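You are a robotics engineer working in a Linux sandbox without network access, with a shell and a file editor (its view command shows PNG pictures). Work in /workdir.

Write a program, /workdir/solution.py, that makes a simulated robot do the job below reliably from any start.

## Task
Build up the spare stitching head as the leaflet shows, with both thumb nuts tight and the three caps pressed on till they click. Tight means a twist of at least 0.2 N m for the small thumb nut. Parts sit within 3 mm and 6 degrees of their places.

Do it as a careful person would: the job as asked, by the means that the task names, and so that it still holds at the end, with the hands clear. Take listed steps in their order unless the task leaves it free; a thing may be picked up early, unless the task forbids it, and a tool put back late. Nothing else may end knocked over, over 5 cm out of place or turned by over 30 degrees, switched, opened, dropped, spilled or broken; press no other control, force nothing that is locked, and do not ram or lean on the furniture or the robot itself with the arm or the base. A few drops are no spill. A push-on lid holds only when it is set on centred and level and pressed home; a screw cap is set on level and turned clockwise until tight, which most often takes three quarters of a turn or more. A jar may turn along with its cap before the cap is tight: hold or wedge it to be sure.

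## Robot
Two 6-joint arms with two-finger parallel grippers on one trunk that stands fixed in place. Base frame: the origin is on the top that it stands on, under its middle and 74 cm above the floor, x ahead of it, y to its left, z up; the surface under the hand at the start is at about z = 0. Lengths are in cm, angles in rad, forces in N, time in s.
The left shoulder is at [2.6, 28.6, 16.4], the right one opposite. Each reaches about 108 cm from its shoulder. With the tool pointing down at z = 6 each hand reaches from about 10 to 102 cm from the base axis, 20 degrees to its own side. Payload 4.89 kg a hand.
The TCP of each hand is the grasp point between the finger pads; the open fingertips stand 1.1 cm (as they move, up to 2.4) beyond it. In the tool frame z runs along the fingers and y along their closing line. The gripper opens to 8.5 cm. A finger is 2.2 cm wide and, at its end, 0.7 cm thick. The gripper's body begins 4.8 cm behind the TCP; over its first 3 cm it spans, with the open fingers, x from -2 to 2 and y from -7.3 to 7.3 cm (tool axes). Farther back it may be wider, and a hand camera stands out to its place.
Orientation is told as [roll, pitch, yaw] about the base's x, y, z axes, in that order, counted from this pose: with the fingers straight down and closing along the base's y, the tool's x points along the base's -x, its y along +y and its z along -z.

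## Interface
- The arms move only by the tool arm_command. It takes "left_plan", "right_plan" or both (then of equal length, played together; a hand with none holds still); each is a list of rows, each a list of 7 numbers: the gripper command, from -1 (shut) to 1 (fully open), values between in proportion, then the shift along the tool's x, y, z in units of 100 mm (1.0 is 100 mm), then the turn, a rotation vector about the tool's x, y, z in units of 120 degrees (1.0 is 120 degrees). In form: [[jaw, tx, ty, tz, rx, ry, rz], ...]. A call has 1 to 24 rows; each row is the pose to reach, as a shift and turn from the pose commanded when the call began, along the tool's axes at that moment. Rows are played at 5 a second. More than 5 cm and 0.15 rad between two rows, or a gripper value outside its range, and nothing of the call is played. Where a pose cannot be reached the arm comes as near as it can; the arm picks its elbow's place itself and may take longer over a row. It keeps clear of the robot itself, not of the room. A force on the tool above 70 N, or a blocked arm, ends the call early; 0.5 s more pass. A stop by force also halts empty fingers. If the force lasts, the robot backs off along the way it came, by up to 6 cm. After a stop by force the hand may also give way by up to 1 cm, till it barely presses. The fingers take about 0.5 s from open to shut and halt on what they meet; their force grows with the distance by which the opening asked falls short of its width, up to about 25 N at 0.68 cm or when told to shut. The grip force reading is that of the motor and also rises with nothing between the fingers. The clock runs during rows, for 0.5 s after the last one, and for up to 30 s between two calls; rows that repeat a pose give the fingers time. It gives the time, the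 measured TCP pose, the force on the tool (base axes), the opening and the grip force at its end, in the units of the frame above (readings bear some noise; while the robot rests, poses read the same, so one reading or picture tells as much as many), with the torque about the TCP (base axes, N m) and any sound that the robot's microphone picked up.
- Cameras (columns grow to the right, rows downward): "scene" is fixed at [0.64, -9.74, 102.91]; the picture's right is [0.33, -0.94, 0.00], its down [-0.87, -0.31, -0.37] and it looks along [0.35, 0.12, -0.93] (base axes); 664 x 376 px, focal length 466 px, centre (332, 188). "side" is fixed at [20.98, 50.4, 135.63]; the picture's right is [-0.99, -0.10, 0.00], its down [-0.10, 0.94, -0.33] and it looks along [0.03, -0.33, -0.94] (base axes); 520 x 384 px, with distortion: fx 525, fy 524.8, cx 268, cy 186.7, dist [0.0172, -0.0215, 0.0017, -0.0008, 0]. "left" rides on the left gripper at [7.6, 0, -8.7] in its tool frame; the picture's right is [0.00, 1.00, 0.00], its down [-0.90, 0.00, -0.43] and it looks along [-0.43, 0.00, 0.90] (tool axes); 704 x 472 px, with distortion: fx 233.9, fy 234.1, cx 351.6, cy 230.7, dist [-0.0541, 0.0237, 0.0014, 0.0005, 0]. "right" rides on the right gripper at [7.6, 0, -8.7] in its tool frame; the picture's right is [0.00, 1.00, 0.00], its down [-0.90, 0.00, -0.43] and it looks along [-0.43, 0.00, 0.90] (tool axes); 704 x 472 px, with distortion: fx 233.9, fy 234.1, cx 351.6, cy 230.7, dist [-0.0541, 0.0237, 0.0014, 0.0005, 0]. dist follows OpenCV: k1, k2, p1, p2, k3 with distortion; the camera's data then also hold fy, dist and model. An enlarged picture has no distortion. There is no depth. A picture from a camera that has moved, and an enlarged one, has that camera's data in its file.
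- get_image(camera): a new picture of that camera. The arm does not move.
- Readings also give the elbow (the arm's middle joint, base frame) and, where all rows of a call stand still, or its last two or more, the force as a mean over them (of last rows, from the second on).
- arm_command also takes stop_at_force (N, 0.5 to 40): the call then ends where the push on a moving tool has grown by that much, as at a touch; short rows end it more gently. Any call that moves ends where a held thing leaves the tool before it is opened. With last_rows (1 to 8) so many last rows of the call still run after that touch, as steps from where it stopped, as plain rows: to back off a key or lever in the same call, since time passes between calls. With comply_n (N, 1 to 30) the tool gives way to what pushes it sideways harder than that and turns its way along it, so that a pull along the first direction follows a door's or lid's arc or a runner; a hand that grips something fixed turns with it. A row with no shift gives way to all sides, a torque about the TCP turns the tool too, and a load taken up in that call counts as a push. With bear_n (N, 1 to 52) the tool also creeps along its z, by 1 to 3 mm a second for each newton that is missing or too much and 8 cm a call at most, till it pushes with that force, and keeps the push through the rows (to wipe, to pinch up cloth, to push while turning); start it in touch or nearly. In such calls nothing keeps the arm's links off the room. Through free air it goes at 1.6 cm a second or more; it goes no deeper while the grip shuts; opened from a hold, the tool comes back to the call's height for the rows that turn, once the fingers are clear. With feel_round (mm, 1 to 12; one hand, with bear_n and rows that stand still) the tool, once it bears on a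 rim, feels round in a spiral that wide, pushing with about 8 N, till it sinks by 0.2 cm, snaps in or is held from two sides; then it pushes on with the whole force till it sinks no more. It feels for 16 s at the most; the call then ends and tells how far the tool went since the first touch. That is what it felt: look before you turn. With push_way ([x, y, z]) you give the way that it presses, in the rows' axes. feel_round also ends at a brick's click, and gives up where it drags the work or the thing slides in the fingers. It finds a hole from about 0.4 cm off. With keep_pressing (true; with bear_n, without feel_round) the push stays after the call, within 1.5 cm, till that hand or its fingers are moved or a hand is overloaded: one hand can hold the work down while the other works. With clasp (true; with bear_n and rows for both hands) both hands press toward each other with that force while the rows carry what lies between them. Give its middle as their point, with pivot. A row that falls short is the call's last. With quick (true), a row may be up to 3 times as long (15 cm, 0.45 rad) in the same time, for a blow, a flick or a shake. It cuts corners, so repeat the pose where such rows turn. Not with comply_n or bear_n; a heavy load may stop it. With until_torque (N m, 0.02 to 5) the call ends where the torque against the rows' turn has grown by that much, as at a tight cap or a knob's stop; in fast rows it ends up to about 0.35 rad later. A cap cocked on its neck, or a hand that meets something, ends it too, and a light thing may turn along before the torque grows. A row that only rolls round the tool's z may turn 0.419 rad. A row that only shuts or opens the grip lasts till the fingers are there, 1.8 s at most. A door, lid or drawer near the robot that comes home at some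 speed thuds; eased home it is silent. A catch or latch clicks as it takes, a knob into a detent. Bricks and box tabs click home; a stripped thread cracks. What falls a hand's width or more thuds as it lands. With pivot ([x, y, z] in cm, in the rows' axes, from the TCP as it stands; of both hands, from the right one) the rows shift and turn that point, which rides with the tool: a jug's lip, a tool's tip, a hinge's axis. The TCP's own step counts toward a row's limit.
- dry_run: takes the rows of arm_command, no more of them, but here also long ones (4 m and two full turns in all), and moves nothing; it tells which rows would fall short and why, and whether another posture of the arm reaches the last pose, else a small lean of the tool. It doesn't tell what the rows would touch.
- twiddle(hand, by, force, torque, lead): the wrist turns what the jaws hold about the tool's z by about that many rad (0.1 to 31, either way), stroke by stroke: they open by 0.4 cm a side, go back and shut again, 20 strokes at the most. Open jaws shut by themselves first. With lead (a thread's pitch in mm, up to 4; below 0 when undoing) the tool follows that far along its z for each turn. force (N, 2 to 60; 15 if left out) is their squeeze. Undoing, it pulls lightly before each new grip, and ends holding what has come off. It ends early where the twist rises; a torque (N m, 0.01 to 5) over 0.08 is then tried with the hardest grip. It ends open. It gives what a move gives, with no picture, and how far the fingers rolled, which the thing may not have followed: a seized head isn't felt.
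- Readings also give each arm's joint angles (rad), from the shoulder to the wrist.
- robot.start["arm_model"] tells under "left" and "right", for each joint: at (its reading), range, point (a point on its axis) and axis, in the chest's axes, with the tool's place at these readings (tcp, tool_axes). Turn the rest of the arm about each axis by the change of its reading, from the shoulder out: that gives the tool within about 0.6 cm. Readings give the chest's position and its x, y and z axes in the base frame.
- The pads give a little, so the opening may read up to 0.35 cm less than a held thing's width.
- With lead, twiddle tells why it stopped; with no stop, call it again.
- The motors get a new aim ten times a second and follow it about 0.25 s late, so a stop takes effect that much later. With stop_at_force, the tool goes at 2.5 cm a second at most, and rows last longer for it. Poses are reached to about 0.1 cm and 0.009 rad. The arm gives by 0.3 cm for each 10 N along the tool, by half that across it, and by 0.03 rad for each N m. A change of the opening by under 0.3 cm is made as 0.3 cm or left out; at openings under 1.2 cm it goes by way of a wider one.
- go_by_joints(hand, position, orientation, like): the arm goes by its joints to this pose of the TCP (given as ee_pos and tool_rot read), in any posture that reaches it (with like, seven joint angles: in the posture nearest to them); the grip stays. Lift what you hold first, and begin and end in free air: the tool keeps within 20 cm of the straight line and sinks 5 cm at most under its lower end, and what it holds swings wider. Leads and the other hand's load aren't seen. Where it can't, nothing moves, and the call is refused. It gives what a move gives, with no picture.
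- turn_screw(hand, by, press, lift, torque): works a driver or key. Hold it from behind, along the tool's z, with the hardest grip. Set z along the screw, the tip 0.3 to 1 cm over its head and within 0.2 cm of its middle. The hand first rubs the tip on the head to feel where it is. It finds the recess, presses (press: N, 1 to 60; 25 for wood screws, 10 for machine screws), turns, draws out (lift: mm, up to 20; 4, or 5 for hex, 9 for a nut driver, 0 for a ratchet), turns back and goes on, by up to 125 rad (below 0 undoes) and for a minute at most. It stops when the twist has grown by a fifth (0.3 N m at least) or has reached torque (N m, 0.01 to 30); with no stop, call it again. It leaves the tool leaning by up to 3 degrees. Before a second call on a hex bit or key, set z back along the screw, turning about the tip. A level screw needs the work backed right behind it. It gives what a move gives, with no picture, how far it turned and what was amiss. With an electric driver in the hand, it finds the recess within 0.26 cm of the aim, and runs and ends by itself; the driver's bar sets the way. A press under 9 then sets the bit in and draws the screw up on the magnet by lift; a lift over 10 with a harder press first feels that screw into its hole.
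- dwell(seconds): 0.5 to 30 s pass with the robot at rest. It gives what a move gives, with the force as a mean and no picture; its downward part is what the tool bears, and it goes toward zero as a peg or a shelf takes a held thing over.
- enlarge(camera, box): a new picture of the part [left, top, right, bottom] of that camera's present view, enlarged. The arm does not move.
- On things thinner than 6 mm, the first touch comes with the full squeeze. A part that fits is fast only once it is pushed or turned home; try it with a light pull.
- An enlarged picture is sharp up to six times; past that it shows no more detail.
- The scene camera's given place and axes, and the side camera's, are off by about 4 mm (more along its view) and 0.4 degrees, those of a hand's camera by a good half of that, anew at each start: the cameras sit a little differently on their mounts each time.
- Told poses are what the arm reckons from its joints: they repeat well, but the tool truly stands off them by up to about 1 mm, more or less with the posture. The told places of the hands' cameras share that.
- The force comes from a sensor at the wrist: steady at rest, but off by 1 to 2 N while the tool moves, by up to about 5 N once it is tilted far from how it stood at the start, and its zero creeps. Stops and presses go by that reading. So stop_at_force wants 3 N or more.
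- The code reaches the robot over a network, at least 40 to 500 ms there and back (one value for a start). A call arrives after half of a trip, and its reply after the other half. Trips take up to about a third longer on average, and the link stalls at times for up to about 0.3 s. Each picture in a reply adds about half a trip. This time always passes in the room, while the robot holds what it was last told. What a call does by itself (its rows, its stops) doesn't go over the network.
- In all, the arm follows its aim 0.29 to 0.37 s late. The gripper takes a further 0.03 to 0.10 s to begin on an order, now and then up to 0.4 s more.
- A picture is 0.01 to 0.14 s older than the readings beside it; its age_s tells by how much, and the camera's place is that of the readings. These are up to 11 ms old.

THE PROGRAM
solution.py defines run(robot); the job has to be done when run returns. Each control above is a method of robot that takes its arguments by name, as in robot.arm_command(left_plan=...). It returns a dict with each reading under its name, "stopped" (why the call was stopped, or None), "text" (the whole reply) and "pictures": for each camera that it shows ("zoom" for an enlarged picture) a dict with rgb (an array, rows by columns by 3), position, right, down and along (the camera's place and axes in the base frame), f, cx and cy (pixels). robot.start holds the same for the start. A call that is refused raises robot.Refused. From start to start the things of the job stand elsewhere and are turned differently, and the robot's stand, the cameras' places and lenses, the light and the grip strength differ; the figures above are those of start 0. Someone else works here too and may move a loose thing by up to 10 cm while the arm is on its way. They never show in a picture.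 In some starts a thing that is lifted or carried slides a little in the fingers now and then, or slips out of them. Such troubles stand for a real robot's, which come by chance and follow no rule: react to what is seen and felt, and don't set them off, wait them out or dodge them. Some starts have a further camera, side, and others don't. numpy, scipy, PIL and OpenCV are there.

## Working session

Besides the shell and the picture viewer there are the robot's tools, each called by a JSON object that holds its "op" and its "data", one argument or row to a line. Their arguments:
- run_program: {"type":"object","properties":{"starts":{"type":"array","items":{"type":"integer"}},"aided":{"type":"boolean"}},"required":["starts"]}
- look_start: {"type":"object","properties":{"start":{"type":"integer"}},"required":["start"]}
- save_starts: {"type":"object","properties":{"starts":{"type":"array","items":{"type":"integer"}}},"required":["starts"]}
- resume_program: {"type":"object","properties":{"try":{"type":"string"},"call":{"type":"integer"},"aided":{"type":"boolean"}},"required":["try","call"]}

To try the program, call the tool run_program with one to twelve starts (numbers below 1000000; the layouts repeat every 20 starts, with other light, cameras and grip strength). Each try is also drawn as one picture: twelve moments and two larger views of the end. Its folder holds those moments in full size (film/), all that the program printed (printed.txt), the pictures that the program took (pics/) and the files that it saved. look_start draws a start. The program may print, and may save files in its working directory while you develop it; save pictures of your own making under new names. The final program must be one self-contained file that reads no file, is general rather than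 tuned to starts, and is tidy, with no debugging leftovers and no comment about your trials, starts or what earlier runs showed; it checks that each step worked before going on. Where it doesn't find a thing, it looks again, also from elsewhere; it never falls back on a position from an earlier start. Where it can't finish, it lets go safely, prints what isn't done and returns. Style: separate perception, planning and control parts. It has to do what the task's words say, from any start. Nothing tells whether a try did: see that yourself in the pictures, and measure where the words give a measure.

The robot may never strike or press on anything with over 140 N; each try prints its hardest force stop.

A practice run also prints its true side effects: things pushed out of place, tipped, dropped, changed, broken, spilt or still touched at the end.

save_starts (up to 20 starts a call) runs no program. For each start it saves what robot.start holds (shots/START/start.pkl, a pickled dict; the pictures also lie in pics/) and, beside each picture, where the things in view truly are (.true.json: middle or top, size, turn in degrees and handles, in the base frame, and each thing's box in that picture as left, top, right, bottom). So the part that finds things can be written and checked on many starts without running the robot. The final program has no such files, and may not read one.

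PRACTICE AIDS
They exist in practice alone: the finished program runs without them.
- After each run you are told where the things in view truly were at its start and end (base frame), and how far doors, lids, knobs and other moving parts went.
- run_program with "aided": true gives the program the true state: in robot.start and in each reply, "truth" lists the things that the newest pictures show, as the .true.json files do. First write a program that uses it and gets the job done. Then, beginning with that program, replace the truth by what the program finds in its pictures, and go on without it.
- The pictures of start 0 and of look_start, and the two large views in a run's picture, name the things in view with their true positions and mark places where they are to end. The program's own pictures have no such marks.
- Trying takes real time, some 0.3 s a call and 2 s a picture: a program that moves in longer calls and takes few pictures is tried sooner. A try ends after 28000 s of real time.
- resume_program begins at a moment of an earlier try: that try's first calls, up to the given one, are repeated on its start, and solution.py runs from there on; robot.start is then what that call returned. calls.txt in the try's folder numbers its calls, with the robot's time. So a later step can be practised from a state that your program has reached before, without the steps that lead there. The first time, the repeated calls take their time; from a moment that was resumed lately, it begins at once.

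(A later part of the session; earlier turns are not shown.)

```bash
cd /workdir; ls; wc -l src/*; cat src/a_head.py src/b_geometry.py src/c_models.py
```

```text
__pycache__
build.sh
data
exp
mk.sh
montage.py
pics
rot.py
runs
shots
solution.py
src
start0
v
   23 src/a_head.py
  208 src/b_geometry.py
  203 src/c_models.py
  230 src/d_fit.py
  282 src/e_find.py
   87 src/f_kin.py
  258 src/g_plan.py
  181 src/h_control.py
  330 src/i_job.py
 1802 total
"""Builds up the spare stitching head with a two-armed robot and its hand cameras.

Perception fits edge models of the parts to pictures, planning picks grips and routes that are clear
of everything seen, and control carries out the leaflet's steps, checking each before the next.
"""

import copy
import functools
import math
import re
from dataclasses import dataclass, field

import cv2
import numpy as np
from scipy.spatial.transform import Rotation


class Trouble(Exception):
    """Something did not work; the caller looks again and tries anew."""


class OutOfReach(Trouble):
    """This hand has no clear way to do it."""


# ======================================================================================
# Geometry: poses are 4 x 4 matrices, lengths are in cm
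# ======================================================================================

UP = np.array([0.0, 0.0, 1.0])
TOOL_DOWN = np.diag([-1.0, 1.0, -1.0])


def pose(position=(0, 0, 0), axes=None):
    out = np.eye(4)
    out[:3, 3] = position
    if axes is not None:
        out[:3, :3] = axes
    return out


def turn(vector):
    return cv2.Rodrigues(np.asarray(vector, float).reshape(3, 1))[0]


def turn_z(angle):
    return turn([0, 0, angle])


def turn_y(angle):
    return turn([0, angle, 0])


def turn_of(axes):
    return Rotation.from_matrix(axes).as_rotvec()


def turn_between(a, b):
    """The shortest rotation that takes direction a to direction b."""
    axis = np.cross(a, b)
    size = np.linalg.norm(axis)
    if size < 1e-9:
        return np.eye(3) if a @ b > 0 else turn(np.pi * unit(np.cross(a, [0.6, 0.8, 0.1])))
    return turn(axis / size * math.atan2(size, a @ b))


def unit(vector):
    return np.asarray(vector, float) / (np.linalg.norm(vector, axis=-1, keepdims=True) + 1e-12)


def inverse(frame):
    return pose(-frame[:3, :3].T @ frame[:3, 3], frame[:3, :3].T)


def apply(frame, points):
    return np.asarray(points, float) @ frame[:3, :3].T + frame[:3, 3]


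def shifted(frame, shift):
    return pose(frame[:3, 3] + shift, frame[:3, :3])


def nudged(frame, step):
    """The frame moved by step[:3] and turned about its origin by step[3:], in the outer axes."""
    return pose(frame[:3, 3] + step[:3], turn(step[3:]) @ frame[:3, :3])


def apart(a, b):
    """The distance and the angle between two poses."""
    return math.dist(a[:3, 3], b[:3, 3]), np.linalg.norm(turn_of(a[:3, :3].T @ b[:3, :3]))


def yaw_of(frame):
    return math.atan2(frame[1, 0], frame[0, 0])


def tilt_of(frame):
    return math.acos(min(1.0, max(-1.0, frame[2, 2])))


def wrapped(angle, period=2 * np.pi):
    return (angle + period / 2) % period - period / 2


class Shape:
    """Boxes and upright cylinders, together with the edges that a camera sees on them."""

    def __init__(self):
        self.boxes, self.cylinders = [], []
        self.lines, self.circles, self.flanks = [], [], []

    def rectangle(self, x0, x1, y0, y1, z, weight=1.0):
        corners = [(x0, y0, z), (x1, y0, z), (x1, y1, z), (x0, y1, z)]
        self.lines += [(corners[i - 1], corners[i], weight) for i in range(4)]
        return self

    def circle(self, x, y, radius, z, weight=1.0):
        self.circles.append((x, y, radius, z, weight))
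        return self

    def box(self, x0, x1, y0, y1, z0, z1, top=1.0, sides=0.5, foot=0.5):
        self.boxes.append(((x0, y0, z0), (x1, y1, z1)))
        for z, weight in ((z1, top), (z0, foot)):
            if weight:
                self.rectangle(x0, x1, y0, y1, z, weight)
        if sides:
            self.lines += [((x, y, z0), (x, y, z1), sides) for x in (x0, x1) for y in (y0, y1)]
        return self

    def cylinder(self, x, y, radius, z0, z1, top=1.0, sides=1.0, foot=0.5):
        self.cylinders.append((x, y, radius, z0, z1))
        for z, weight in ((z1, top), (z0, foot)):
            if weight:
                self.circle(x, y, radius, z, weight)
        if sides:
            self.flanks.append((x, y, radius, z0, z1, sides))
        return self

    def edges(self, eye, spacing):
        """Points, tangents and weights along all edges, for a camera at eye."""
        lines = list(self.lines)
        for x, y, radius, z0, z1, weight in self.flanks:
            reach = math.hypot(eye[0] - x, eye[1] - y)
            half = math.acos(min(1.0, radius / max(reach, 1e-6)))
            for angle in math.atan2(eye[1] - y, eye[0] - x) + np.array([half, -half]):
                u, v = x + radius * math.cos(angle), y + radius * math.sin(angle)
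                lines.append(((u, v, z0), (u, v, z1), weight if half > 0.5 else 0.0))
        points, tangents, weights = [], [], []
        for a, b, weight in lines:
            a, b = np.array(a, float), np.array(b, float)
            length = math.dist(a, b)
            count = max(2, round(length / spacing))
            points.append(a + np.outer((np.arange(count) + 0.7) / (count + 0.4), b - a))
            tangents.append(np.broadcast_to((b - a) / length, (count, 3)))
            weights.append(np.full(count, weight))
        for x, y, radius, z, weight in self.circles:
            count = max(12, round(2 * np.pi * radius / spacing))
            angle = np.arange(count) * 2 * np.pi / count
            cos, sin = np.cos(angle), np.sin(angle)
            points.append(np.column_stack([x + radius * cos, y + radius * sin, np.full(count, z)]))
            tangents.append(np.column_stack([-sin, cos, np.zeros(count)]))
            weights.append(np.full(count, weight))
        return np.vstack(points), np.vstack(tangents), np.concatenate(weights)

    def hides(self, points, eye, grow=-0.01):
        """Which of the points this shape hides from a camera at eye."""
        ray = eye - points
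        ray = np.where(np.abs(ray) < 1e-9, 1e-9, ray)
        hidden = np.zeros(len(points), bool)
        if self.boxes:
            boxes = np.array(self.boxes, float)[:, :, None, :]
            a, b = (boxes[:, 0] - grow - points) / ray, (boxes[:, 1] + grow - points) / ray
            enter, leave = np.minimum(a, b).max(2), np.maximum(a, b).min(2)
            hidden |= (np.maximum(enter, 0) < np.minimum(leave, 1)).any(0)
        if self.cylinders:
            x, y, radius, z0, z1 = np.array(self.cylinders, float).T[:, :, None]
            dx, dy = points[:, 0] - x, points[:, 1] - y
            flat = ray[:, 0] ** 2 + ray[:, 1] ** 2
            middle = -(dx * ray[:, 0] + dy * ray[:, 1]) / flat
            square = middle ** 2 - (dx ** 2 + dy ** 2 - (radius + grow) ** 2) / flat
            half = np.sqrt(np.maximum(square, 0))
            a, b = (z0 - grow - points[:, 2]) / ray[:, 2], (z1 + grow - points[:, 2]) / ray[:, 2]
            enter = np.maximum(np.maximum(middle - half, np.minimum(a, b)), 0)
            leave = np.minimum(np.minimum(middle + half, np.maximum(a, b)), 1)
            hidden |= ((square > 0) & (enter < leave)).any(0)
        return hidden

    def distance(self, points):
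        """Signed distance from each point to the shape."""
        best = np.full(len(points), np.inf)
        for low, high in self.boxes:
            gap = np.maximum(np.array(low) - points, points - np.array(high))
            best = np.minimum(best, np.linalg.norm(np.maximum(gap, 0), axis=1) + np.minimum(gap.max(1), 0))
        for x, y, radius, z0, z1 in self.cylinders:
            side = np.hypot(points[:, 0] - x, points[:, 1] - y) - radius
            end = np.maximum(z0 - points[:, 2], points[:, 2] - z1)
            outside = np.hypot(np.maximum(side, 0), np.maximum(end, 0))
            best = np.minimum(best, outside + np.minimum(np.maximum(side, end), 0))
        return best

    def bounds(self):
        corners = [corner for box in self.boxes for corner in box]
        corners += [corner for x, y, r, z0, z1 in self.cylinders for corner in ((x - r, y - r, z0), (x + r, y + r, z1))]
        return np.min(corners, 0), np.max(corners, 0)

    def skin(self, spacing):
        """Points all over the surface."""
        def spaced(low, high):
            return np.linspace(low, high, math.ceil((high - low) / spacing) + 1)

        points = []
        for low, high in self.boxes:
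            grid = np.stack(np.meshgrid(*map(spaced, low, high)), -1).reshape(-1, 3)
            points.append(grid[((grid == low) | (grid == high)).any(1)])
        for x, y, radius, z0, z1 in self.cylinders:
            angles = np.linspace(0, 2 * np.pi, 4 * math.ceil(radius * 2 / spacing), endpoint=False)
            points.append([(x + radius * math.cos(angle), y + radius * math.sin(angle), z)
                           for angle in angles for z in spaced(z0, z1)])
        return np.vstack(points)


def clearance(solids, points, enough=1.0):
    """The least distance from the points to the solids (pairs of a shape and its pose), up to enough."""
    least = enough
    for shape, frame in solids:
        local, (low, high) = apply(inverse(frame), points), shape.bounds
        local = local[((local > low - enough) & (local < high + enough)).all(1)]
        if len(local):
            least = min(least, shape.distance(local).min())
    return least


# ======================================================================================
# Models: the gripper, the head's body and its parts (origin in the middle of the foot)
# ======================================================================================

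MAX_OPENING = 8.53
CAMERA_PLACE = (7.6, 0.0, -8.7)
BOARD_TOP = 1.2
BOARD_SIZE = (32.0, 84.0)
DECK = 3.0
LEAFLET_HEIGHT, LEAFLET_LEAN = 30.5, 0.55
STUDS = [(-11.0, 4.0), (-11.0, -4.0)]
FEED_PINS = [(6.0, 1.75), (6.0, -1.75)]
WIRE_PINS = [(12.2, -0.9), (10.2, 0.9), (14.2, 0.9)]
SHAFT = (0.7, 0.0)
CRANK_HOLE = (-0.75, 0.0)
CRANK_PIN = (0.95, 0.0)
DRIVER_PIN = (4.15, 0.0)


def finger_reach(gap):
    """How far the fingertips stand beyond the TCP at this opening."""
    return math.sqrt(5.75 ** 2 - (3.7 - (MAX_OPENING - gap) / 2) ** 2) - 3.32


def gripper_shape(gap):
    """Fingers, linkage and palm in the tool frame."""
    tip, pad = finger_reach(gap), gap / 2
    shape = Shape()
    for inner, outer, half, z0, z1 in ((pad, pad + 0.75, 1.1, tip - 1.4, tip),
                                       (pad, pad + 1.5, 1.1, tip - 3.75, tip - 1.4),
                                       (pad, pad + 3.2, 1.4, -4.8, tip - 3.3),
                                       (min(pad, 1.0), pad + 1.6, 2.0, -4.8, tip - 3.9)):
        shape.box(-half, half, inner, outer, z0, z1).box(-half, half, -outer, -inner, z0, z1)
    span = 6.4 + 0.9 * gap / MAX_OPENING
    return shape.box(-2.0, 2.0, -span, span, -7.8, -4.8).cylinder(0, 0, 4.2, -20.0, -6.3)


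@functools.cache
def gripper_points(gap):
    """Points on the gripper and its camera, close together on the fingers."""
    fine, coarse = gripper_shape(gap).skin(0.38), gripper_shape(gap).box(4.0, 9.7, -1.7, 1.7, -11.8, -8.0).skin(1.3)
    return np.vstack([fine[fine[:, 2] > -1.0], coarse[coarse[:, 2] <= -1.0]])


def body_shape():
    shape = Shape()
    shape.boxes += BLOCK.boxes
    for x0, x1, y0, y1 in ((-15.1, -2.95, 1.675, 2.66), (-15.1, -2.95, -2.66, -1.675),
                           (-15.1, -14.6, -1.7, 1.7), (-3.45, -2.95, -1.7, 1.7)):
        shape.box(x0, x1, y0, y1, 3.0, 3.53, top=0, sides=0, foot=0)
    shape.rectangle(-15.09, -2.95, -2.655, 2.655, 3.53, 0.5).rectangle(-14.585, -3.445, -1.675, 1.675, 3.53, 0.5)
    shape.rectangle(-1.5, 3.5, -4.8, -3.4, 3.0)
    for x, y in STUDS:
        shape.cylinder(x, y, 0.8, 3.0, 5.25, foot=0).cylinder(x, y, 0.295, 5.25, 7.5, top=0, foot=0)
        shape.circle(x, y, 0.2, 7.6).circle(-5.0, 1.1 * y, 0.51, 3.04).circle(14.3, 1.1 * y, 0.51, 3.04)
    for x, y in FEED_PINS:
        shape.cylinder(x, y, 0.9, 3.0, 3.6, foot=0).cylinder(x, y, 0.4, 3.6, 5.7, top=0, foot=0).circle(x, y, 0.3, 5.82)
    for x, y in WIRE_PINS:
        shape.cylinder(x, y, 0.5, 3.0, 3.3, foot=0).cylinder(x, y, 0.25, 3.3, 4.7, top=0, foot=0)
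        shape.circle(x, y, 0.145, 4.8)
    return shape.cylinder(*SHAFT, 1.1, 3.0, 4.0, foot=0).box(0.325, 1.075, -0.375, 0.375, 4.0, 5.12, top=0.5, foot=0)


def with_pin(shape, at, z0, z1):
    return shape.cylinder(*at, 0.3, z0, z1 - 0.1, top=0, foot=0).circle(*at, 0.2, z1)


def ring_shape(radius, height, bore, bevel=0.0):
    shape = Shape().cylinder(0, 0, radius, 0, height, top=0, foot=0)
    shape.circle(0, 0, radius, bevel, 0.5).circle(0, 0, radius - bevel, height).circle(0, 0, bore, height)
    if bevel:
        shape.circle(0, 0, radius, height - bevel, 0.3)
    return shape.circle(0, 0, bore, 0)


def cap_shape(radius, bore):
    shape = Shape().cylinder(0, 0, radius, 0, 1.0, foot=1.0).cylinder(0, 0, 0.4 * radius, 1.0, 1.17, 0, 0, 0)
    return shape.circle(0, 0, bore, 0)


# Colours as ranges of log(red / green), log(blue / green) and log brightness, each less that of the board's wood.
COLOURS = {"wood": ((-0.09, -0.12, -0.7), (0.07, 0.09, 0.5)), "brown": ((0.03, -0.25, -1.3), (0.3, 0.06, -0.15)),
           "black": ((-0.22, 0.1, -2.5), (0.0, 0.4, -0.55)), "white": ((-0.12, 0.07, -0.45), (-0.01, 0.21, 0.7)),
           "steel": ((-0.24, 0.13, -0.8), (-0.03, 0.33, 0.6)), "red": ((0.5, -0.15, -1.7), (1.6, 0.4, 0.0)),
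           "yellow": ((0.0, -1.4, -1.2), (0.3, -0.45, 0.2)), "brass": ((-0.05, -0.85, -1.0), (0.2, -0.3, 0.4)),
           "orange": ((-0.12, -0.55, -1.1), (0.6, 0.08, 0.6)), "blue": ((-0.7, 0.4, -1.3), (-0.25, 1.0, 0.4)),
           "green": ((-0.85, -0.3, -1.2), (-0.25, 0.01, 0.2)), "paper": ((-0.17, -0.3, -0.9), (0.3, 0.4, 0.8))}


@dataclass(eq=False)
class Kind:
    """One sort of part."""
    name: str
    count: int
    colour: str
    shape: Shape
    length: float        # along x, across the fingers
    width: float         # along y, between the fingers
    height: float        # without a pin
    tip: float           # how high above the foot the fingertips end
    waist: float = 0.0   # for a round part: where along its axis it is held when it has to be turned over
    flips: bool = False  # whether it is the same upside down
    keyed: bool = False  # whether its two ends differ

    def __post_init__(self):
        self.round = self.waist > 0
        self.centre = np.array([0.0, 0.0, self.height / 2])
        self.radius = self.width / 2 if self.round else math.hypot(self.length, self.width) / 2
        self.skin = self.shape.skin(0.4)

    def posed(self, centre, axes):
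        return pose(centre - axes @ self.centre, axes)

    def lying(self):
        """The ways in which it can lie on a table, as turns about y: upright, on its side, upside down."""
        return [0.0] if not self.round else [0.0, np.pi / 2] if self.flips else [0.0, np.pi / 2, np.pi]

    def rest_height(self, axes):
        """How high its centre is when it touches a table in this orientation."""
        return -((self.skin - self.centre) @ axes[2]).min()


def pierced_box(length, width, height, holes=()):
    shape = Shape().box(-length / 2, length / 2, -width / 2, width / 2, 0, height)
    for x, radius in holes:
        shape.circle(x, 0, radius, height)
    return shape


BENDER = Kind("bender bar", 1, "black", pierced_box(11.0, 3.2, 1.4).rectangle(-5.1, 5.1, -0.74, 0.74, 1.4),
              11.0, 3.2, 1.4, 0.7)
CRANK = Kind("crank arm", 1, "yellow", with_pin(pierced_box(3.7, 2.2, 1.2), CRANK_PIN, 1.2, 2.8)
             .rectangle(-1.19, -0.31, -0.44, 0.44, 1.2), 3.7, 2.2, 1.2, 0.25, keyed=True)
DRIVER = Kind("driver bar", 1, "blue", with_pin(pierced_box(9.78, 1.37, 1.75), DRIVER_PIN, 1.75, 2.9),
              9.78, 1.4, 1.75, 1.05, keyed=True)
LINK = Kind("drive link", 1, "orange", pierced_box(7.64, 1.78, 0.8, [(-2.925, 0.37), (2.925, 0.37)]),
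            7.64, 1.8, 0.8, 0.12, flips=True)
PLATE = Kind("face plate", 1, "green", pierced_box(10.4, 4.4, 0.8, [(-4.0, 0.39), (4.0, 0.39), (0.0, 0.66)]),
             10.4, 4.4, 0.8, 0.12, flips=True)
WIRE_ROLLER = Kind("wire roller", 3, "white", ring_shape(0.8, 1.2, 0.29), 1.6, 1.6, 1.2, 0.22, 0.6, flips=True)
FEED_ROLLER = Kind("feed roller", 2, "steel", ring_shape(1.7, 1.4, 0.45, 0.1), 3.4, 3.4, 1.4, 0.25, 0.7, flips=True)
CRANK_CAP = Kind("crank cap", 1, "red", cap_shape(0.745, 0.33), 1.5, 1.5, 1.2, 0.25, 0.5)
ROLLER_CAP = Kind("roller cap", 2, "black", cap_shape(0.845, 0.43), 1.7, 1.7, 1.2, 0.25, 0.5)
NUT = Kind("thumb nut", 2, "brass", Shape().cylinder(0, 0, 1.288, 0.38, 1.4).cylinder(0, 0, 0.7, 0, 0.38, top=0)
           .circle(0, 0, 0.33, 1.4, 2.0).circle(0, 0, 0.33, 0, 2.0), 2.6, 2.6, 1.4, 0.45, 0.9)
SWIVEL = Kind("wire swivel", 1, "steel", Shape().cylinder(0, 0, 0.58, 0, 0.8, top=0).cylinder(0, 0, 1.0, 0.8, 1.1)
              .cylinder(0, 0, 0.7, 1.1, 2.3, top=0, foot=0.3).circle(0, 0, 0.6, 2.4), 1.4, 1.4, 2.4, 1.3, 2.15)
HOLDER = Kind("swivel's holder", 1, "brown", pierced_box(2.8, 2.8, 0.9, [(0.0, 0.66)]), 2.8, 2.8, 0.9, 0.0)
KINDS = [BENDER, CRANK, DRIVER, LINK, PLATE, WIRE_ROLLER, FEED_ROLLER, CRANK_CAP, ROLLER_CAP, NUT, SWIVEL, HOLDER]
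BLOCK = pierced_box(31.0, 11.0, DECK)
BODY = body_shape()
BOARD = pierced_box(*BOARD_SIZE, BOARD_TOP)
TABLE = Shape().box(-200, 200, -200, 200, -10, 0)
ROBOT = (Shape().cylinder(0, 0, 5.8, 0, 14).box(0, 7.5, -3, 3, 6, 14).box(-8, 2, -3, 3, 0, 50)
         .cylinder(6, 42, 8.5, 0, 26).cylinder(6, -42, 8.5, 0, 26))


@dataclass(eq=False)
class Part:
    """A part where it was last seen."""
    kind: Kind
    frame: np.ndarray
    score: float = 0.0
    beyond: set = field(default_factory=set)  # the hands that found no way to it

    @property
    def centre(self):
        return apply(self.frame, self.kind.centre)

    @property
    def solid(self):
        return self.kind.shape, self.frame


@dataclass(eq=False)
class Step:
    """One part's place on the body."""
    kind: Kind
    seat: np.ndarray     # its pose in the body's frame
    missed: float        # the least height above the seat at which it stops when it misses its pin or pocket
    loose: float = 0.0   # the height above the seat at which it stops until it is pressed or screwed home
    finish: str = ""


LEAFLET_STEPS = [
    Step(BENDER, pose([-9.02, 0, DECK]), 0.53),
    Step(CRANK, pose([SHAFT[0], SHAFT[1] - CRANK_HOLE[0], 4.0], turn_z(np.pi / 2)), 1.05),
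    Step(DRIVER, pose([-9.05, 0, 3.43]), 0.95),
    Step(LINK, pose([-2.1, 0.85, 5.2], turn_z(0.295)), 1.1),
    *(Step(WIRE_ROLLER, pose([*pin, 3.3]), 1.5) for pin in WIRE_PINS),
    *(Step(FEED_ROLLER, pose([*pin, 3.6]), 2.2) for pin in FEED_PINS),
    *(Step(ROLLER_CAP, pose([*pin, 5.03]), 0.77, 0.15, "press") for pin in FEED_PINS),
    Step(CRANK_CAP, pose([SHAFT[0], 1.7, 6.03]), 0.77, 0.15, "press"),
    Step(PLATE, pose([STUDS[0][0], 0, 5.25], turn_z(np.pi / 2)), 2.3),
    *(Step(NUT, pose([*stud, 6.05]), 1.5, 0.62, "screw") for stud in STUDS),
    Step(SWIVEL, pose([STUDS[0][0], 0, 5.25]), 0.8)]


def placed(fitted, body):
    """The fitted parts, whose poses are kept in the body's frame, as solids: pairs of a shape and its pose."""
    return [(step.kind.shape, body @ frame) for step, frame in fitted.items()]
```

```bash
cd /workdir; cat src/d_fit.py
```

```text
# ======================================================================================
# Perception: fitting models to the edges in pictures
# ======================================================================================

class View:
    """A picture without distortion, with its camera's place and the gripper that stands in it."""

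    def __init__(self, picture, mount, tool, gap):
        self.matrix = np.array([[picture["f"], 0, picture["cx"]], [0, picture.get("fy", picture["f"]), picture["cy"]],
                                [0, 0, 1]])
        self.rgb = np.ascontiguousarray(picture["rgb"])
        if "dist" in picture:
            self.rgb = cv2.undistort(self.rgb, self.matrix, np.array(picture["dist"], float))
        left, _, right = np.linalg.svd(np.column_stack([picture["right"], picture["down"], picture["along"]]))
        self.told = pose(picture["position"], left @ right)
        self.camera = self.told @ mount
        self.tool, self.gripper = tool, gripper_shape(gap)
        self.smoothed = {}

    @property
    def eye(self):
        return self.camera[:3, 3]

    def in_tool_frame(self):
        view = copy.copy(self)
        view.camera, view.tool = inverse(self.tool) @ self.camera, np.eye(4)
        return view

    def project(self, points):
        rays = (np.asarray(points, float) - self.eye) @ self.camera[:3, :3] @ self.matrix.T
        return rays[..., :2] / np.maximum(rays[..., 2:], 1e-3)

    def contains(self, pixels, margin=0):
        return ((pixels >= margin) & (pixels <= np.array(self.rgb.shape[1::-1]) - 1 - margin)).all(-1)

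    def scale(self, point):
        """Pixels to the cm at this point."""
        return self.matrix[0, 0] / max((point - self.eye) @ self.camera[:3, 2], 1.0)

    def sample(self, pixels, blur):
        if blur not in self.smoothed:
            self.smoothed[blur] = cv2.GaussianBlur(self.rgb.astype(np.float32), (0, 0), blur)
        flat = pixels.reshape(len(pixels), -1, 2).astype(np.float32)
        values = cv2.remap(self.smoothed[blur], flat, None, cv2.INTER_LINEAR, borderMode=cv2.BORDER_REPLICATE)
        return values.reshape(*pixels.shape[:-1], 3)

    def edge_field(self, blur):
        if ("edges", blur) not in self.smoothed:
            self.smoothed["edges", blur] = edge_field(self.rgb, blur)
        return self.smoothed["edges", blur]

    def hidden(self, points, others=(), grow=0.04):
        """Which of the points lie behind the gripper or one of the other things."""
        hidden = np.zeros(len(points), bool)
        for shape, frame in [(self.gripper, self.tool), *others]:
            back = inverse(frame)
            hidden |= shape.hides(apply(back, points), apply(back, self.eye), grow)
        return hidden

    def outline(self, shape, frame, others=(), spacing=0.12):
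        """The model's edge points in sight: in the base frame, as pixels, with their normals and weights."""
        eye = apply(inverse(frame), self.eye)
        points, tangents, weights = shape.edges(eye, spacing)
        keep = (weights > 0) & ~shape.hides(points, eye)
        points, tangents, weights = apply(frame, points[keep]), tangents[keep] @ frame[:3, :3].T, weights[keep]
        pixels = self.project(points)
        keep = self.contains(pixels, 4)
        keep[keep] = ~self.hidden(points[keep], others)
        points, pixels = points[keep], pixels[keep]
        along = (self.project(points + 0.01 * tangents[keep]) - pixels) / 0.01
        length = np.linalg.norm(along, axis=1)
        weights = weights[keep] * np.minimum(1.0, length / self.scale(frame[:3, 3]))
        return points, pixels, unit(along[:, ::-1] * [-1, 1]), weights

    def contrast(self, pixels, normals, reach, stride=1.0):
        """How sharply the colour changes across each edge, at offsets from -reach to reach strides."""
        offsets = np.arange(-reach - 1, reach + 2) * stride
        across = pixels[:, None] + offsets[:, None] * normals[:, None]
        along = (normals[:, ::-1] * [-1.5, 1.5] * stride)[:, None]
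        profile = sum(self.sample(across + k * along, max(0.9, 0.7 * stride)) for k in (-1, 0, 1)) / 3
        change = np.linalg.norm(profile[:, 2:] - profile[:, :-2], axis=2)
        return change / (0.5 * (profile[:, 2:] + profile[:, :-2]).mean(2) + 40)

    def nearest_edges(self, pixels, normals, radius):
        """The offset along each normal to the likeliest edge within the radius, and how clear that edge is."""
        stride = max(1, int(radius / 8))
        reach = math.ceil(radius / stride) + 1
        contrast = self.contrast(pixels, normals, reach, stride)
        before, here, after = contrast[:, :-2], contrast[:, 1:-1], contrast[:, 2:]
        offsets = np.arange(1 - reach, reach)
        merit = np.sqrt(here) * (here >= before) * (here > after) * np.exp(-(offsets / reach) ** 2)
        rows, best = np.arange(len(pixels)), merit.argmax(1)
        a, b, c = before[rows, best], here[rows, best], after[rows, best]
        fraction = np.clip(0.5 * (a - c) / np.minimum(a - 2 * b + c, -1e-6), -0.5, 0.5)
        return (offsets[best] + fraction) * stride, clarity(b) * (merit.max(1) > 0)

    def leverage(self, points, normals):
        """How many pixels each edge moves along its normal for a cm of the point, in base axes."""
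        local = (points - self.eye) @ self.camera[:3, :3]
        depth = local[:, 2:]
        slope = np.hstack([normals, -(normals * local[:, :2]).sum(1, keepdims=True) / depth])
        return (slope * self.matrix[0, 0] / depth) @ self.camera[:3, :3].T


def clarity(contrast):
    return contrast ** 2 / (contrast ** 2 + 0.05 ** 2)


def edge_field(rgb, blur):
    """For each pixel a complex number: its angle is twice the direction of the edge there, its size how clear it is."""
    smooth = cv2.GaussianBlur(np.log(rgb.astype(np.float32) + 30), (0, 0), blur)
    slope = (cv2.Sobel(smooth, -1, 1, 0) + 1j * cv2.Sobel(smooth, -1, 0, 1)) * np.float32(blur / 8)
    energy = (np.abs(slope) ** 2).sum(2)
    return (slope ** 2).sum(2) / (energy + 0.5 * cv2.GaussianBlur(energy, (0, 0), 2.5 * blur) + 0.03 ** 2)


def edge_pattern(normals, weights):
    """What the edge field is multiplied by to give the share of these edges that it bears out."""
    return (normals[:, 0] - 1j * normals[:, 1]) ** 2 * weights / max(weights.sum(), 1e-6)


def scan(shape, frame, views, shifts, others=(), grain=0.06):
    """The one of the shifts that lays the shape best on the edges in the views; gives that pose and its merit."""
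    merit = np.zeros(len(shifts))
    for view in views:
        points, pixels, normals, weights = view.outline(shape, frame, others, spacing=0.25)
        if len(points):
            middle = points.mean(0)
            edges = view.edge_field(max(1, round(grain * view.scale(middle))))
            moved = pixels + (view.project(middle + shifts) - view.project(middle))[:, None]
            columns, rows = np.clip(moved.round().astype(int), 0, np.array(edges.shape[::-1]) - 1).transpose(2, 0, 1)
            merit += (edges[rows, columns] @ edge_pattern(normals, weights)).real / len(views)
    return shifted(frame, shifts[merit.argmax()]), merit.max()


def lattice(x, y, z, step):
    """Shifts of up to x, y and z either way."""
    ranges = [np.arange(-round(reach / step), round(reach / step) + 1) * step for reach in (x, y, z)]
    return np.stack(np.meshgrid(*ranges), -1).reshape(-1, 3)


def robust_step(slopes, offsets, weights, stiffness, drift, tolerance):
    """Least squares with a prior, in which offsets far beyond the tolerance lose their say."""
    step = np.zeros(slopes.shape[1])
    for width in (2.0, 1.4, 1.0, 1.0):
        trust = weights / (1 + ((offsets - slopes @ step) / (width * tolerance)) ** 2) ** 2
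        step = np.linalg.solve(slopes.T @ (slopes * trust[:, None]) + np.diag(stiffness),
                               slopes.T @ (trust * offsets) - stiffness * drift)
    return step


def fit(shape, frame, views, spread, radii=(0.3, 0.2, 0.1, 0.05, 0.03), others=(), spacing=0.12):
    """The pose near frame at which the shape's edges lie on those in the views.

    spread tells how far it may stray (three shifts and three turns, base axes); radii are in cm.
    """
    start, stiffness = frame, 1 / np.square(spread)
    for radius in radii:
        slopes, offsets, weights, tolerances = [], [], [], []
        for view in views:
            points, pixels, normals, weight = view.outline(shape, frame, others, spacing)
            if len(points) < 6:
                continue
            reach = max(2.5, radius * view.scale(frame[:3, 3]))
            offset, clear = view.nearest_edges(pixels, normals, reach)
            lever = view.leverage(points, normals)
            slopes.append(np.hstack([lever, np.cross(points - frame[:3, 3], lever)]))
            offsets.append(offset)
            weights.append(weight * clear * 0.2)
            tolerances.append(np.full(len(points), reach / 2.5))
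        if not slopes:
            break
        drift = np.concatenate([frame[:3, 3] - start[:3, 3], turn_of(frame[:3, :3] @ start[:3, :3].T)])
        frame = nudged(frame, robust_step(np.vstack(slopes), np.concatenate(offsets), np.concatenate(weights),
                                          stiffness, drift, np.concatenate(tolerances)))
    return frame


def support(shape, frame, views, others=(), spacing=0.12):
    """The share of the shape's edges that the views bear out, that share for the least borne out direction of edge,
    and the length of edge in sight."""
    directions = np.exp(1j * np.arange(8) * np.pi / 8)
    found = least = total = 0.0
    for view in views:
        _, pixels, normals, weights = view.outline(shape, frame, others, spacing)
        if len(pixels):
            slack = max(1.5, 0.035 * view.scale(frame[:3, 3]))
            offsets, clear = view.nearest_edges(pixels, normals, 2 * slack)
            borne = clear * np.exp(-(offsets / slack) ** 4)
            facing = weights * (np.column_stack([directions.real, directions.imag]) @ normals.T) ** 4
            least += weights.sum() * ((facing @ borne + 0.5) / (facing.sum(1) + 1.0)).min()
            found += weights @ borne
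            total += weights.sum()
    return found / max(total, 1e-6), least / max(total, 1e-6), total * spacing


def calibrate(views, body, others):
    """Fit the camera's place on its hand together with the body's pose, from views at several turns of the wrist.

    Gives how well the worst view agrees, the body's pose and the camera's offset from its told place.
    """
    for view in views:
        view.camera = view.told
    shifts = [scan(BODY, body, [view], lattice(2.4, 2.4, 0, 0.1), others, 0.1)[0][:2, 3] - body[:2, 3]
              for view in views]
    causes = np.vstack([np.hstack([np.eye(2), -view.tool[:2, :2]]) for view in views])
    rough = np.linalg.lstsq(causes, np.concatenate(shifts), rcond=None)[0]
    body, mount = shifted(body, [*rough[:2], 0]), pose(views[0].told[:3, :3].T @ views[0].tool[:3, :2] @ rough[2:])
    stiffness = 1 / np.square([2, 2, 0.01, 0.001, 0.001, 0.2, 0.3, 0.3, 0.3, 0.006, 0.006, 0.006])
    for radius in (0.4, 0.3, 0.2, 0.15, 0.1, 0.07, 0.05, 0.04):
        slopes, offsets, weights = [], [], []
        for view in views:
            view.camera = view.told @ mount
            points, pixels, normals, weight = view.outline(BODY, body, others, 0.2)
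            reach = max(2.5, radius * view.scale(body[:3, 3]))
            offset, clear = view.nearest_edges(pixels, normals, reach)
            lever, axes = view.leverage(points, normals), view.told[:3, :3]
            slopes.append(np.hstack([lever, np.cross(points - body[:3, 3], lever), -lever @ axes,
                                     -np.cross(points - view.eye, lever) @ axes]))
            offsets.append(offset)
            weights.append(weight * clear * 0.2)
        drift = np.concatenate([np.zeros(6), mount[:3, 3], turn_of(mount[:3, :3])])
        step = robust_step(np.vstack(slopes), np.concatenate(offsets), np.concatenate(weights), stiffness, drift,
                           reach / 2.5)
        body, mount = nudged(body, step[:6]), nudged(mount, step[6:])
    for view in views:
        view.camera = view.told @ mount
    return min(support(BODY, body, [view], others)[0] for view in views), body, mount
```

```bash
cd /workdir; cat src/e_find.py
```

```text
# ======================================================================================
# Perception: finding the things on the table
# ======================================================================================

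PITCH = 0.15
GRID = np.stack(np.meshgrid(np.arange(-6, 70, PITCH), np.arange(-58, 74, PITCH), [BOARD_TOP]), -1)[:, :, 0]


def tints(rgb):
    red, green, blue = np.moveaxis(np.log(rgb + 4.0), -1, 0)
    return np.stack([red - green, blue - green, (red + green + blue) / 3], -1)


def has_colour(relative_tints, colour):
    low, high = COLOURS[colour]
    return ((relative_tints >= low) & (relative_tints <= high)).all(-1)


def disc(diameter):
    size = 2 * round(diameter / PITCH / 2) + 1
    return cv2.getStructuringElement(cv2.MORPH_ELLIPSE, (size, size))


def largest_patch(mask):
    """The x and y of the grid points in the mask's largest connected patch."""
    count, labels, stats, _ = cv2.connectedComponentsWithStats(mask.astype(np.uint8))
    return GRID[labels == 1 + stats[1:, cv2.CC_STAT_AREA].argmax()][:, :2] if count > 1 else np.zeros((0, 2))


def rectangle_round(points, height):
    """The pose of the least rectangle round the points, with x along its longer side, and its size."""
    middle, size, degrees = cv2.minAreaRect(points.astype(np.float32))
    yaw = math.radians(degrees) + (np.pi / 2 if size[1] > size[0] else 0.0)
    return pose([*middle, height], turn_z(yaw)), sorted(size, reverse=True)


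def best_of(trials):
    return max(trials, key=lambda trial: trial[1])[0]


def shadow_of(shape, frame, eye, grow=0.3):
    """The grid points that the shape hides from the eye."""
    coarse, back = GRID[2::5, 2::5], inverse(frame)
    hidden = shape.hides(apply(back, coarse.reshape(-1, 3)), apply(back, eye), grow)
    return cv2.resize(hidden.reshape(coarse.shape[:2]).astype(np.uint8), GRID.shape[1::-1]) > 0


class TopView:
    """A picture from high above, redrawn on the plane of the board."""

    def __init__(self, view):
        self.view = view
        pixels = view.project(GRID)
        self.seen = view.contains(pixels, 5)
        self.seen &= ~shadow_of(view.gripper, view.tool, view.eye) & ~shadow_of(ROBOT, np.eye(4), view.eye, 0)
        rgb = view.sample(pixels, 0.9)
        self.tints, self.edges = tints(rgb), edge_field(rgb, 0.8) * self.seen
        lit = self.tints[self.seen & (rgb[..., 1] > 60)]
        self.wood = np.median(lit[lit[:, 0] > np.percentile(lit[:, 0], 92) - 0.08], axis=0)

    def coloured(self, colour):
        return self.seen & has_colour(self.tints - self.wood, colour)

    def candidates(self, kind, allowed):
        """Likely places of a kind of part: points on the board's plane, each with an orientation."""
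        patch = disc(min(kind.width, 2.4))
        share = cv2.filter2D(np.float32(self.coloured(kind.colour)), -1, patch / patch.sum())
        weight = allowed * np.minimum(2 * share, 1)
        cells, margin = np.argwhere(weight > 0.4), round(kind.radius / PITCH) + 3
        if not len(cells):
            return
        window = tuple(slice(max(low - margin, 0), high + margin) for low, high in zip(cells.min(0), cells.max(0)))
        for lying in kind.lying():
            count = round(11 * kind.radius) if not kind.round else 8 if lying == np.pi / 2 else 1
            turns = [turn_z(np.pi * i / count) @ turn_y(lying) for i in range(count)]
            merits = np.array([match_from_above(kind.shape, axes, self.edges[window]) for axes in turns])
            merit = merits.max(0) * weight[window]
            peaks = map(tuple, np.argwhere((merit > 0.12) & (merit == cv2.dilate(merit, disc(2.0)))))
            for peak in sorted(peaks, key=lambda peak: -merit[peak])[:kind.count + (3 if kind.round else 1)]:
                yield GRID[window][peak], turns[merits[:, peak[0], peak[1]].argmax()]


def match_from_above(shape, axes, edges):
    """How well the shape, so turned and seen from straight above, lies on a top view's edges at each point."""
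    eye = axes[2] * 1e4 + 1.0
    points, tangents, weights = shape.edges(eye, PITCH)
    tangents = (tangents @ axes.T)[:, :2]
    weights = weights * ~shape.hides(points, eye) * np.linalg.norm(tangents, axis=1)
    cells = (points @ axes.T)[:, :2] / PITCH
    cells -= (cells.max(0) + cells.min(0)) / 2
    reach = math.ceil(np.abs(cells).max())
    pattern = np.zeros((2 * reach + 1,) * 2, np.complex64)
    columns, rows = (cells.round().astype(int) + reach).T
    np.add.at(pattern, (rows, columns), edge_pattern(unit(tangents[:, ::-1] * [-1, 1]), weights))
    return (cv2.filter2D(edges.real.copy(), -1, pattern.real.copy())
            - cv2.filter2D(edges.imag.copy(), -1, pattern.imag.copy()))


def opened(mask, diameter):
    """The mask without what is narrower than the diameter."""
    return cv2.morphologyEx(mask.astype(np.uint8), cv2.MORPH_OPEN, disc(diameter)) > 0


def find_wood(tops):
    return np.any([opened(top.coloured("wood"), 1.2) for top in tops], 0)


def find_board(tops):
    """The board's pose; None if the views do not show all of it."""
    points = largest_patch(find_wood(tops))
    if len(points):
        frame, size = rectangle_round(points, 0.0)
        if np.allclose(size, BOARD_SIZE[::-1], atol=4.0):
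            return pose(frame[:3, 3], turn_z(wrapped(yaw_of(frame) - np.pi / 2, np.pi)))
    return None


def on_board(board, points, margin=0.0):
    return (np.abs(apply(inverse(board), points)[..., :2]) < np.array(BOARD_SIZE) / 2 - margin).all(-1)


def find_body(tops, board, fitted):
    """The pose of the head's body: the one large thing on the board, turned so that its edges fit."""
    covered = on_board(board, GRID) & np.any([top.seen for top in tops], 0) & ~find_wood(tops)
    points = largest_patch(opened(covered, 8.0))
    if not len(points):
        raise Trouble("the head's body was not found")
    rough = rectangle_round(points, BOARD_TOP)[0]
    views = [max((top.view for top in tops), key=lambda view: view.outline(BODY, rough, spacing=0.5)[3].sum())]
    guesses = [rough @ pose(axes=turn_z(half + slight)) for half in (0, np.pi) for slight in np.arange(-6, 7) * 0.015]
    trials = [scan(BODY, guess, views, lattice(2.0, 2.0, 0, 0.14), placed(fitted, guess), 0.1) for guess in guesses]
    frame = best_of(trials)
    frame = fit(BODY, frame, views, [1, 1, 0.001, 0.001, 0.001, 0.1], (0.25, 0.15, 0.1), placed(fitted, frame), 0.25)
    if support(BODY, frame, views, placed(fitted, frame))[0] < 0.5:
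        raise Trouble("the head's body was not found")
    return frame


def find_leaflet(tops, board):
    """The leaflet as a slab that leans back from its foot line behind the board: a list of one solid, or of none."""
    behind = apply(inverse(board), GRID)[..., 0] - BOARD_SIZE[0] / 2
    paper = np.any([top.coloured("paper") for top in tops], 0) & (behind > 0.6) & (behind < 12)
    points = largest_patch(opened(paper, 0.6))
    across, first, depth = np.unique(points[:, 1], return_index=True, return_counts=True)
    deep = np.maximum.reduceat(points[:, 0], first) - points[first, 0] > 4.5 if len(points) else depth
    if deep.sum() * PITCH < 12:
        return []
    foot = np.column_stack([points[first, 0], across])[deep]
    dx, dy, x, y = cv2.fitLine(foot.astype(np.float32), cv2.DIST_L1, 0, 0.01, 0.01).ravel()
    frame = pose([x, y, 0.0], turn_z(-math.atan(dx / dy)) @ turn_y(LEAFLET_LEAN))
    return [(Shape().box(0, 5.0, foot[0, 1] - y, foot[-1, 1] - y, 0, LEAFLET_HEIGHT), frame)]


def colour_share(kind, frame, views, wood):
    """The share of the part's upper side that has its colour in the views."""
    points = apply(frame, (kind.skin[kind.skin[:, 2] <= kind.height] - kind.centre) * 0.8 + kind.centre)
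    points = points[points[:, 2] >= points[:, 2].max() - 0.35 * np.ptp(points[:, 2])]
    shares = []
    for view in views:
        pixels = view.project(points)
        pixels = pixels[view.contains(pixels) & ~view.hidden(points)]
        if len(pixels):
            shares.append(has_colour(tints(view.sample(pixels, 0.9)) - wood, kind.colour).mean())
    return max(shares, default=0.0)


def likeness(kind, frame, views, wood, others=()):
    """How much what the views show there is this kind of part, from 0 to 1."""
    borne, least, length = support(kind.shape, frame, views, others)
    coloured = min(1.0, 0.4 + 1.5 * colour_share(kind, frame, views, wood))
    return (borne + least) / 2 * min(1.0, length / (3 * kind.radius)) * coloured


def find_parts(top, scene, kinds):
    """All that look like loose parts of these kinds in one top view, where they were last seen or anywhere else."""
    view, fixed = top.view, [*scene.assembly(), *scene.leaflet]
    for part in scene.loose:
        if part.kind in kinds and view.contains(view.project(part.centre), 10):
            yield refined(part.kind, part.centre, part.frame[:3, :3], top)
    allowed = np.ones(GRID.shape[:2], bool)
    for shape, frame in scene.leaflet:
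        allowed &= ~shadow_of(shape, frame, view.eye)
    deck = shadow_of(BODY, scene.body, view.eye, 0)
    for region in (allowed & ~deck, deck):
        for kind in kinds:
            for point, axes in top.candidates(kind, region):
                ground = BOARD_TOP + DECK if region is deck else scene.ground(point)
                centre = point + (view.eye - point) * (ground + kind.height * 0.8 - point[2]) / (view.eye[2] - point[2])
                centre[2] = ground + kind.rest_height(axes)
                part = refined(kind, centre, axes, top)
                part.score *= 0.75 if region is deck else 1.0
                if clearance(fixed, part.centre[None]) > 0.3:
                    yield part


def refined(kind, centre, axes, top):
    """A candidate fitted to the top view: as it is, end for end, or else leaning, as on the board's edge."""
    best = Part(kind, kind.posed(centre, axes))
    level = [turn_z(half) @ axes for half in (0, np.pi)]
    ways = np.arange(8) * np.pi / 4 if kind.round else (0, np.pi)
    leaning = [turn(0.42 * turn_z(way) @ axes[:, 0]) @ axes for way in ways]
    for turns, sunk in ((level, 0.0), (leaning, 0.3)):
        guesses = [kind.posed(centre - sunk * UP, turned) for turned in turns]
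        frame = best_of([scan(kind.shape, guess, [top.view], lattice(0.7, 0.7, 0, 0.1)) for guess in guesses])
        frame = fit(kind.shape, frame, [top.view], [0.3, 0.3, 0.1, 0.08, 0.08, 0.1], (0.2, 0.12, 0.1))
        score = likeness(kind, frame, [top.view], top.wood)
        if score > best.score + 0.03:
            best = Part(kind, frame, score)
        if not 0.3 < best.score < 0.75 or kind.radius < 1.2 or abs(axes[2, 2]) < 0.5:
            break
    return best


def orientations(kind, guess):
    """How a part may lie: the plain ways, and the leaning ones."""
    ways = np.arange(16) * np.pi / 8
    if kind.round:
        plain = [turn_y(lying) for lying in kind.lying() if lying != np.pi / 2]
        tilts = (0.5, np.pi / 2) if kind.flips else (0.5, np.pi / 2, np.pi - 0.5)
        return [guess[:3, :3], *plain], [turn_z(way) @ turn_y(tilt) for tilt in tilts for way in ways]
    plain = [turn_z(yaw_of(guess) + half + slight / kind.radius)
             for half in (0, np.pi)[:1 + kind.keyed] for slight in (-0.25, 0, 0.25)]
    leans = [turn_z(way) @ turn_y(tilt) @ turn_z(-way) for tilt in (0.14, 0.26, 0.42) for way in ways[::2]]
    return [guess[:3, :3], *plain], [axes @ lean for axes in plain for lean in leans]


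def locate(kind, guess, views, wood, others, floor):
    """The part near the guessed pose, however it lies on the floor's solids, from close views out of two directions."""
    centre, best = apply(guess, kind.centre), Part(kind, guess)
    shifts = lattice(max(1.5, 0.3 * kind.length), 1.5, 1.35, 0.15) @ turn_z(yaw_of(guess)).T
    radii = (0.45, 0.3, 0.2, 0.15, 0.1, 0.07, 0.05, 0.03)[0 if kind.radius > 3 else 2:]
    for turns in orientations(kind, guess):
        trials = [scan(kind.shape, kind.posed(centre, axes), views, shifts, others, 0.07) for axes in turns]
        for frame, _ in sorted(trials, key=lambda trial: -trial[1])[:6]:
            frame = scan(kind.shape, frame, views, lattice(0.6, 0.6, 0.6, 0.1), others, 0.07)[0]
            frame = fit(kind.shape, frame, views, [0.5, 0.5, 0.5, 0.3, 0.3, 0.3], radii, others)
            sunk = -clearance(floor, apply(frame, kind.skin))
            score = likeness(kind, frame, views, wood, others) * (1 - np.clip(2 * (sunk - 0.15), 0, 0.8))
            if score > best.score:
                best = Part(kind, frame, score)
        if best.score > 0.7:
            break
    best.frame = levelled(kind, best.frame, views, others)
    return best


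def levelled(kind, frame, views, others):
    """The pose set exactly level if it nearly is, and with its upper face up if the two faces are alike."""
    centre, axes = apply(frame, kind.centre), frame[:3, :3]
    if kind.flips and axes[2, 2] < 0:
        axes = axes @ turn([np.pi, 0, 0])
    vertical = UP * np.sign(axes[2, 2])
    if math.dist(axes[:, 2], vertical) > max(0.035, 0.11 / kind.radius):
        return kind.posed(centre, axes)
    frame = kind.posed(centre, turn_between(axes[:, 2], vertical) @ axes)
    return fit(kind.shape, frame, views, [0.3, 0.3, 0.3, 1e-4, 1e-4, 0.1], (0.07, 0.04), others)


def measure_hold(kind, held, view):
    """The part's pose in the tool frame, which may have slid or swung from the expected one; and its support."""
    view, centre = view.in_tool_frame(), apply(held, kind.centre)
    sight = unit(centre - view.eye)
    shifts = lattice(1.2, 0.1, 0, 0.05) @ np.array([np.cross([0, 1, 0], sight), [0, 1, 0], sight])
    swings = sorted(np.arange(-8, 9) * 0.06, key=abs)
    trials = [scan(kind.shape, kind.posed(centre, turn_y(swing) @ held[:3, :3]), [view], shifts) for swing in swings]
    frame = best_of([(frame, merit - 0.15 * abs(swing)) for (frame, merit), swing in zip(trials, swings)])
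    slid = 0.03 + math.dist(apply(frame, kind.centre), centre)
    frame = fit(kind.shape, frame, [view], [slid, 0.05, slid, 0.003, 0.1, 0.003], (0.1, 0.07, 0.05, 0.03), spacing=0.08)
    borne = support(kind.shape, frame, [view])[0]
    if apart(frame, held)[1] < max(0.025, 0.07 / kind.radius):
        frame = kind.posed(apply(frame, kind.centre), held[:3, :3])
    return frame, borne


def measure_body(body, view, others):
    """The body's pose in a close view, and its support."""
    body = pose([*body[:2, 3], BOARD_TOP], turn_z(yaw_of(body)))
    body = scan(BODY, body, [view], lattice(0.6, 0.6, 0, 0.06), others)[0]
    body = fit(BODY, body, [view], [0.1, 0.1, 0.05, 1e-4, 1e-4, 0.02], (0.15, 0.1, 0.06, 0.04), others, 0.2)
    return body, support(BODY, body, [view], others)[0]
```

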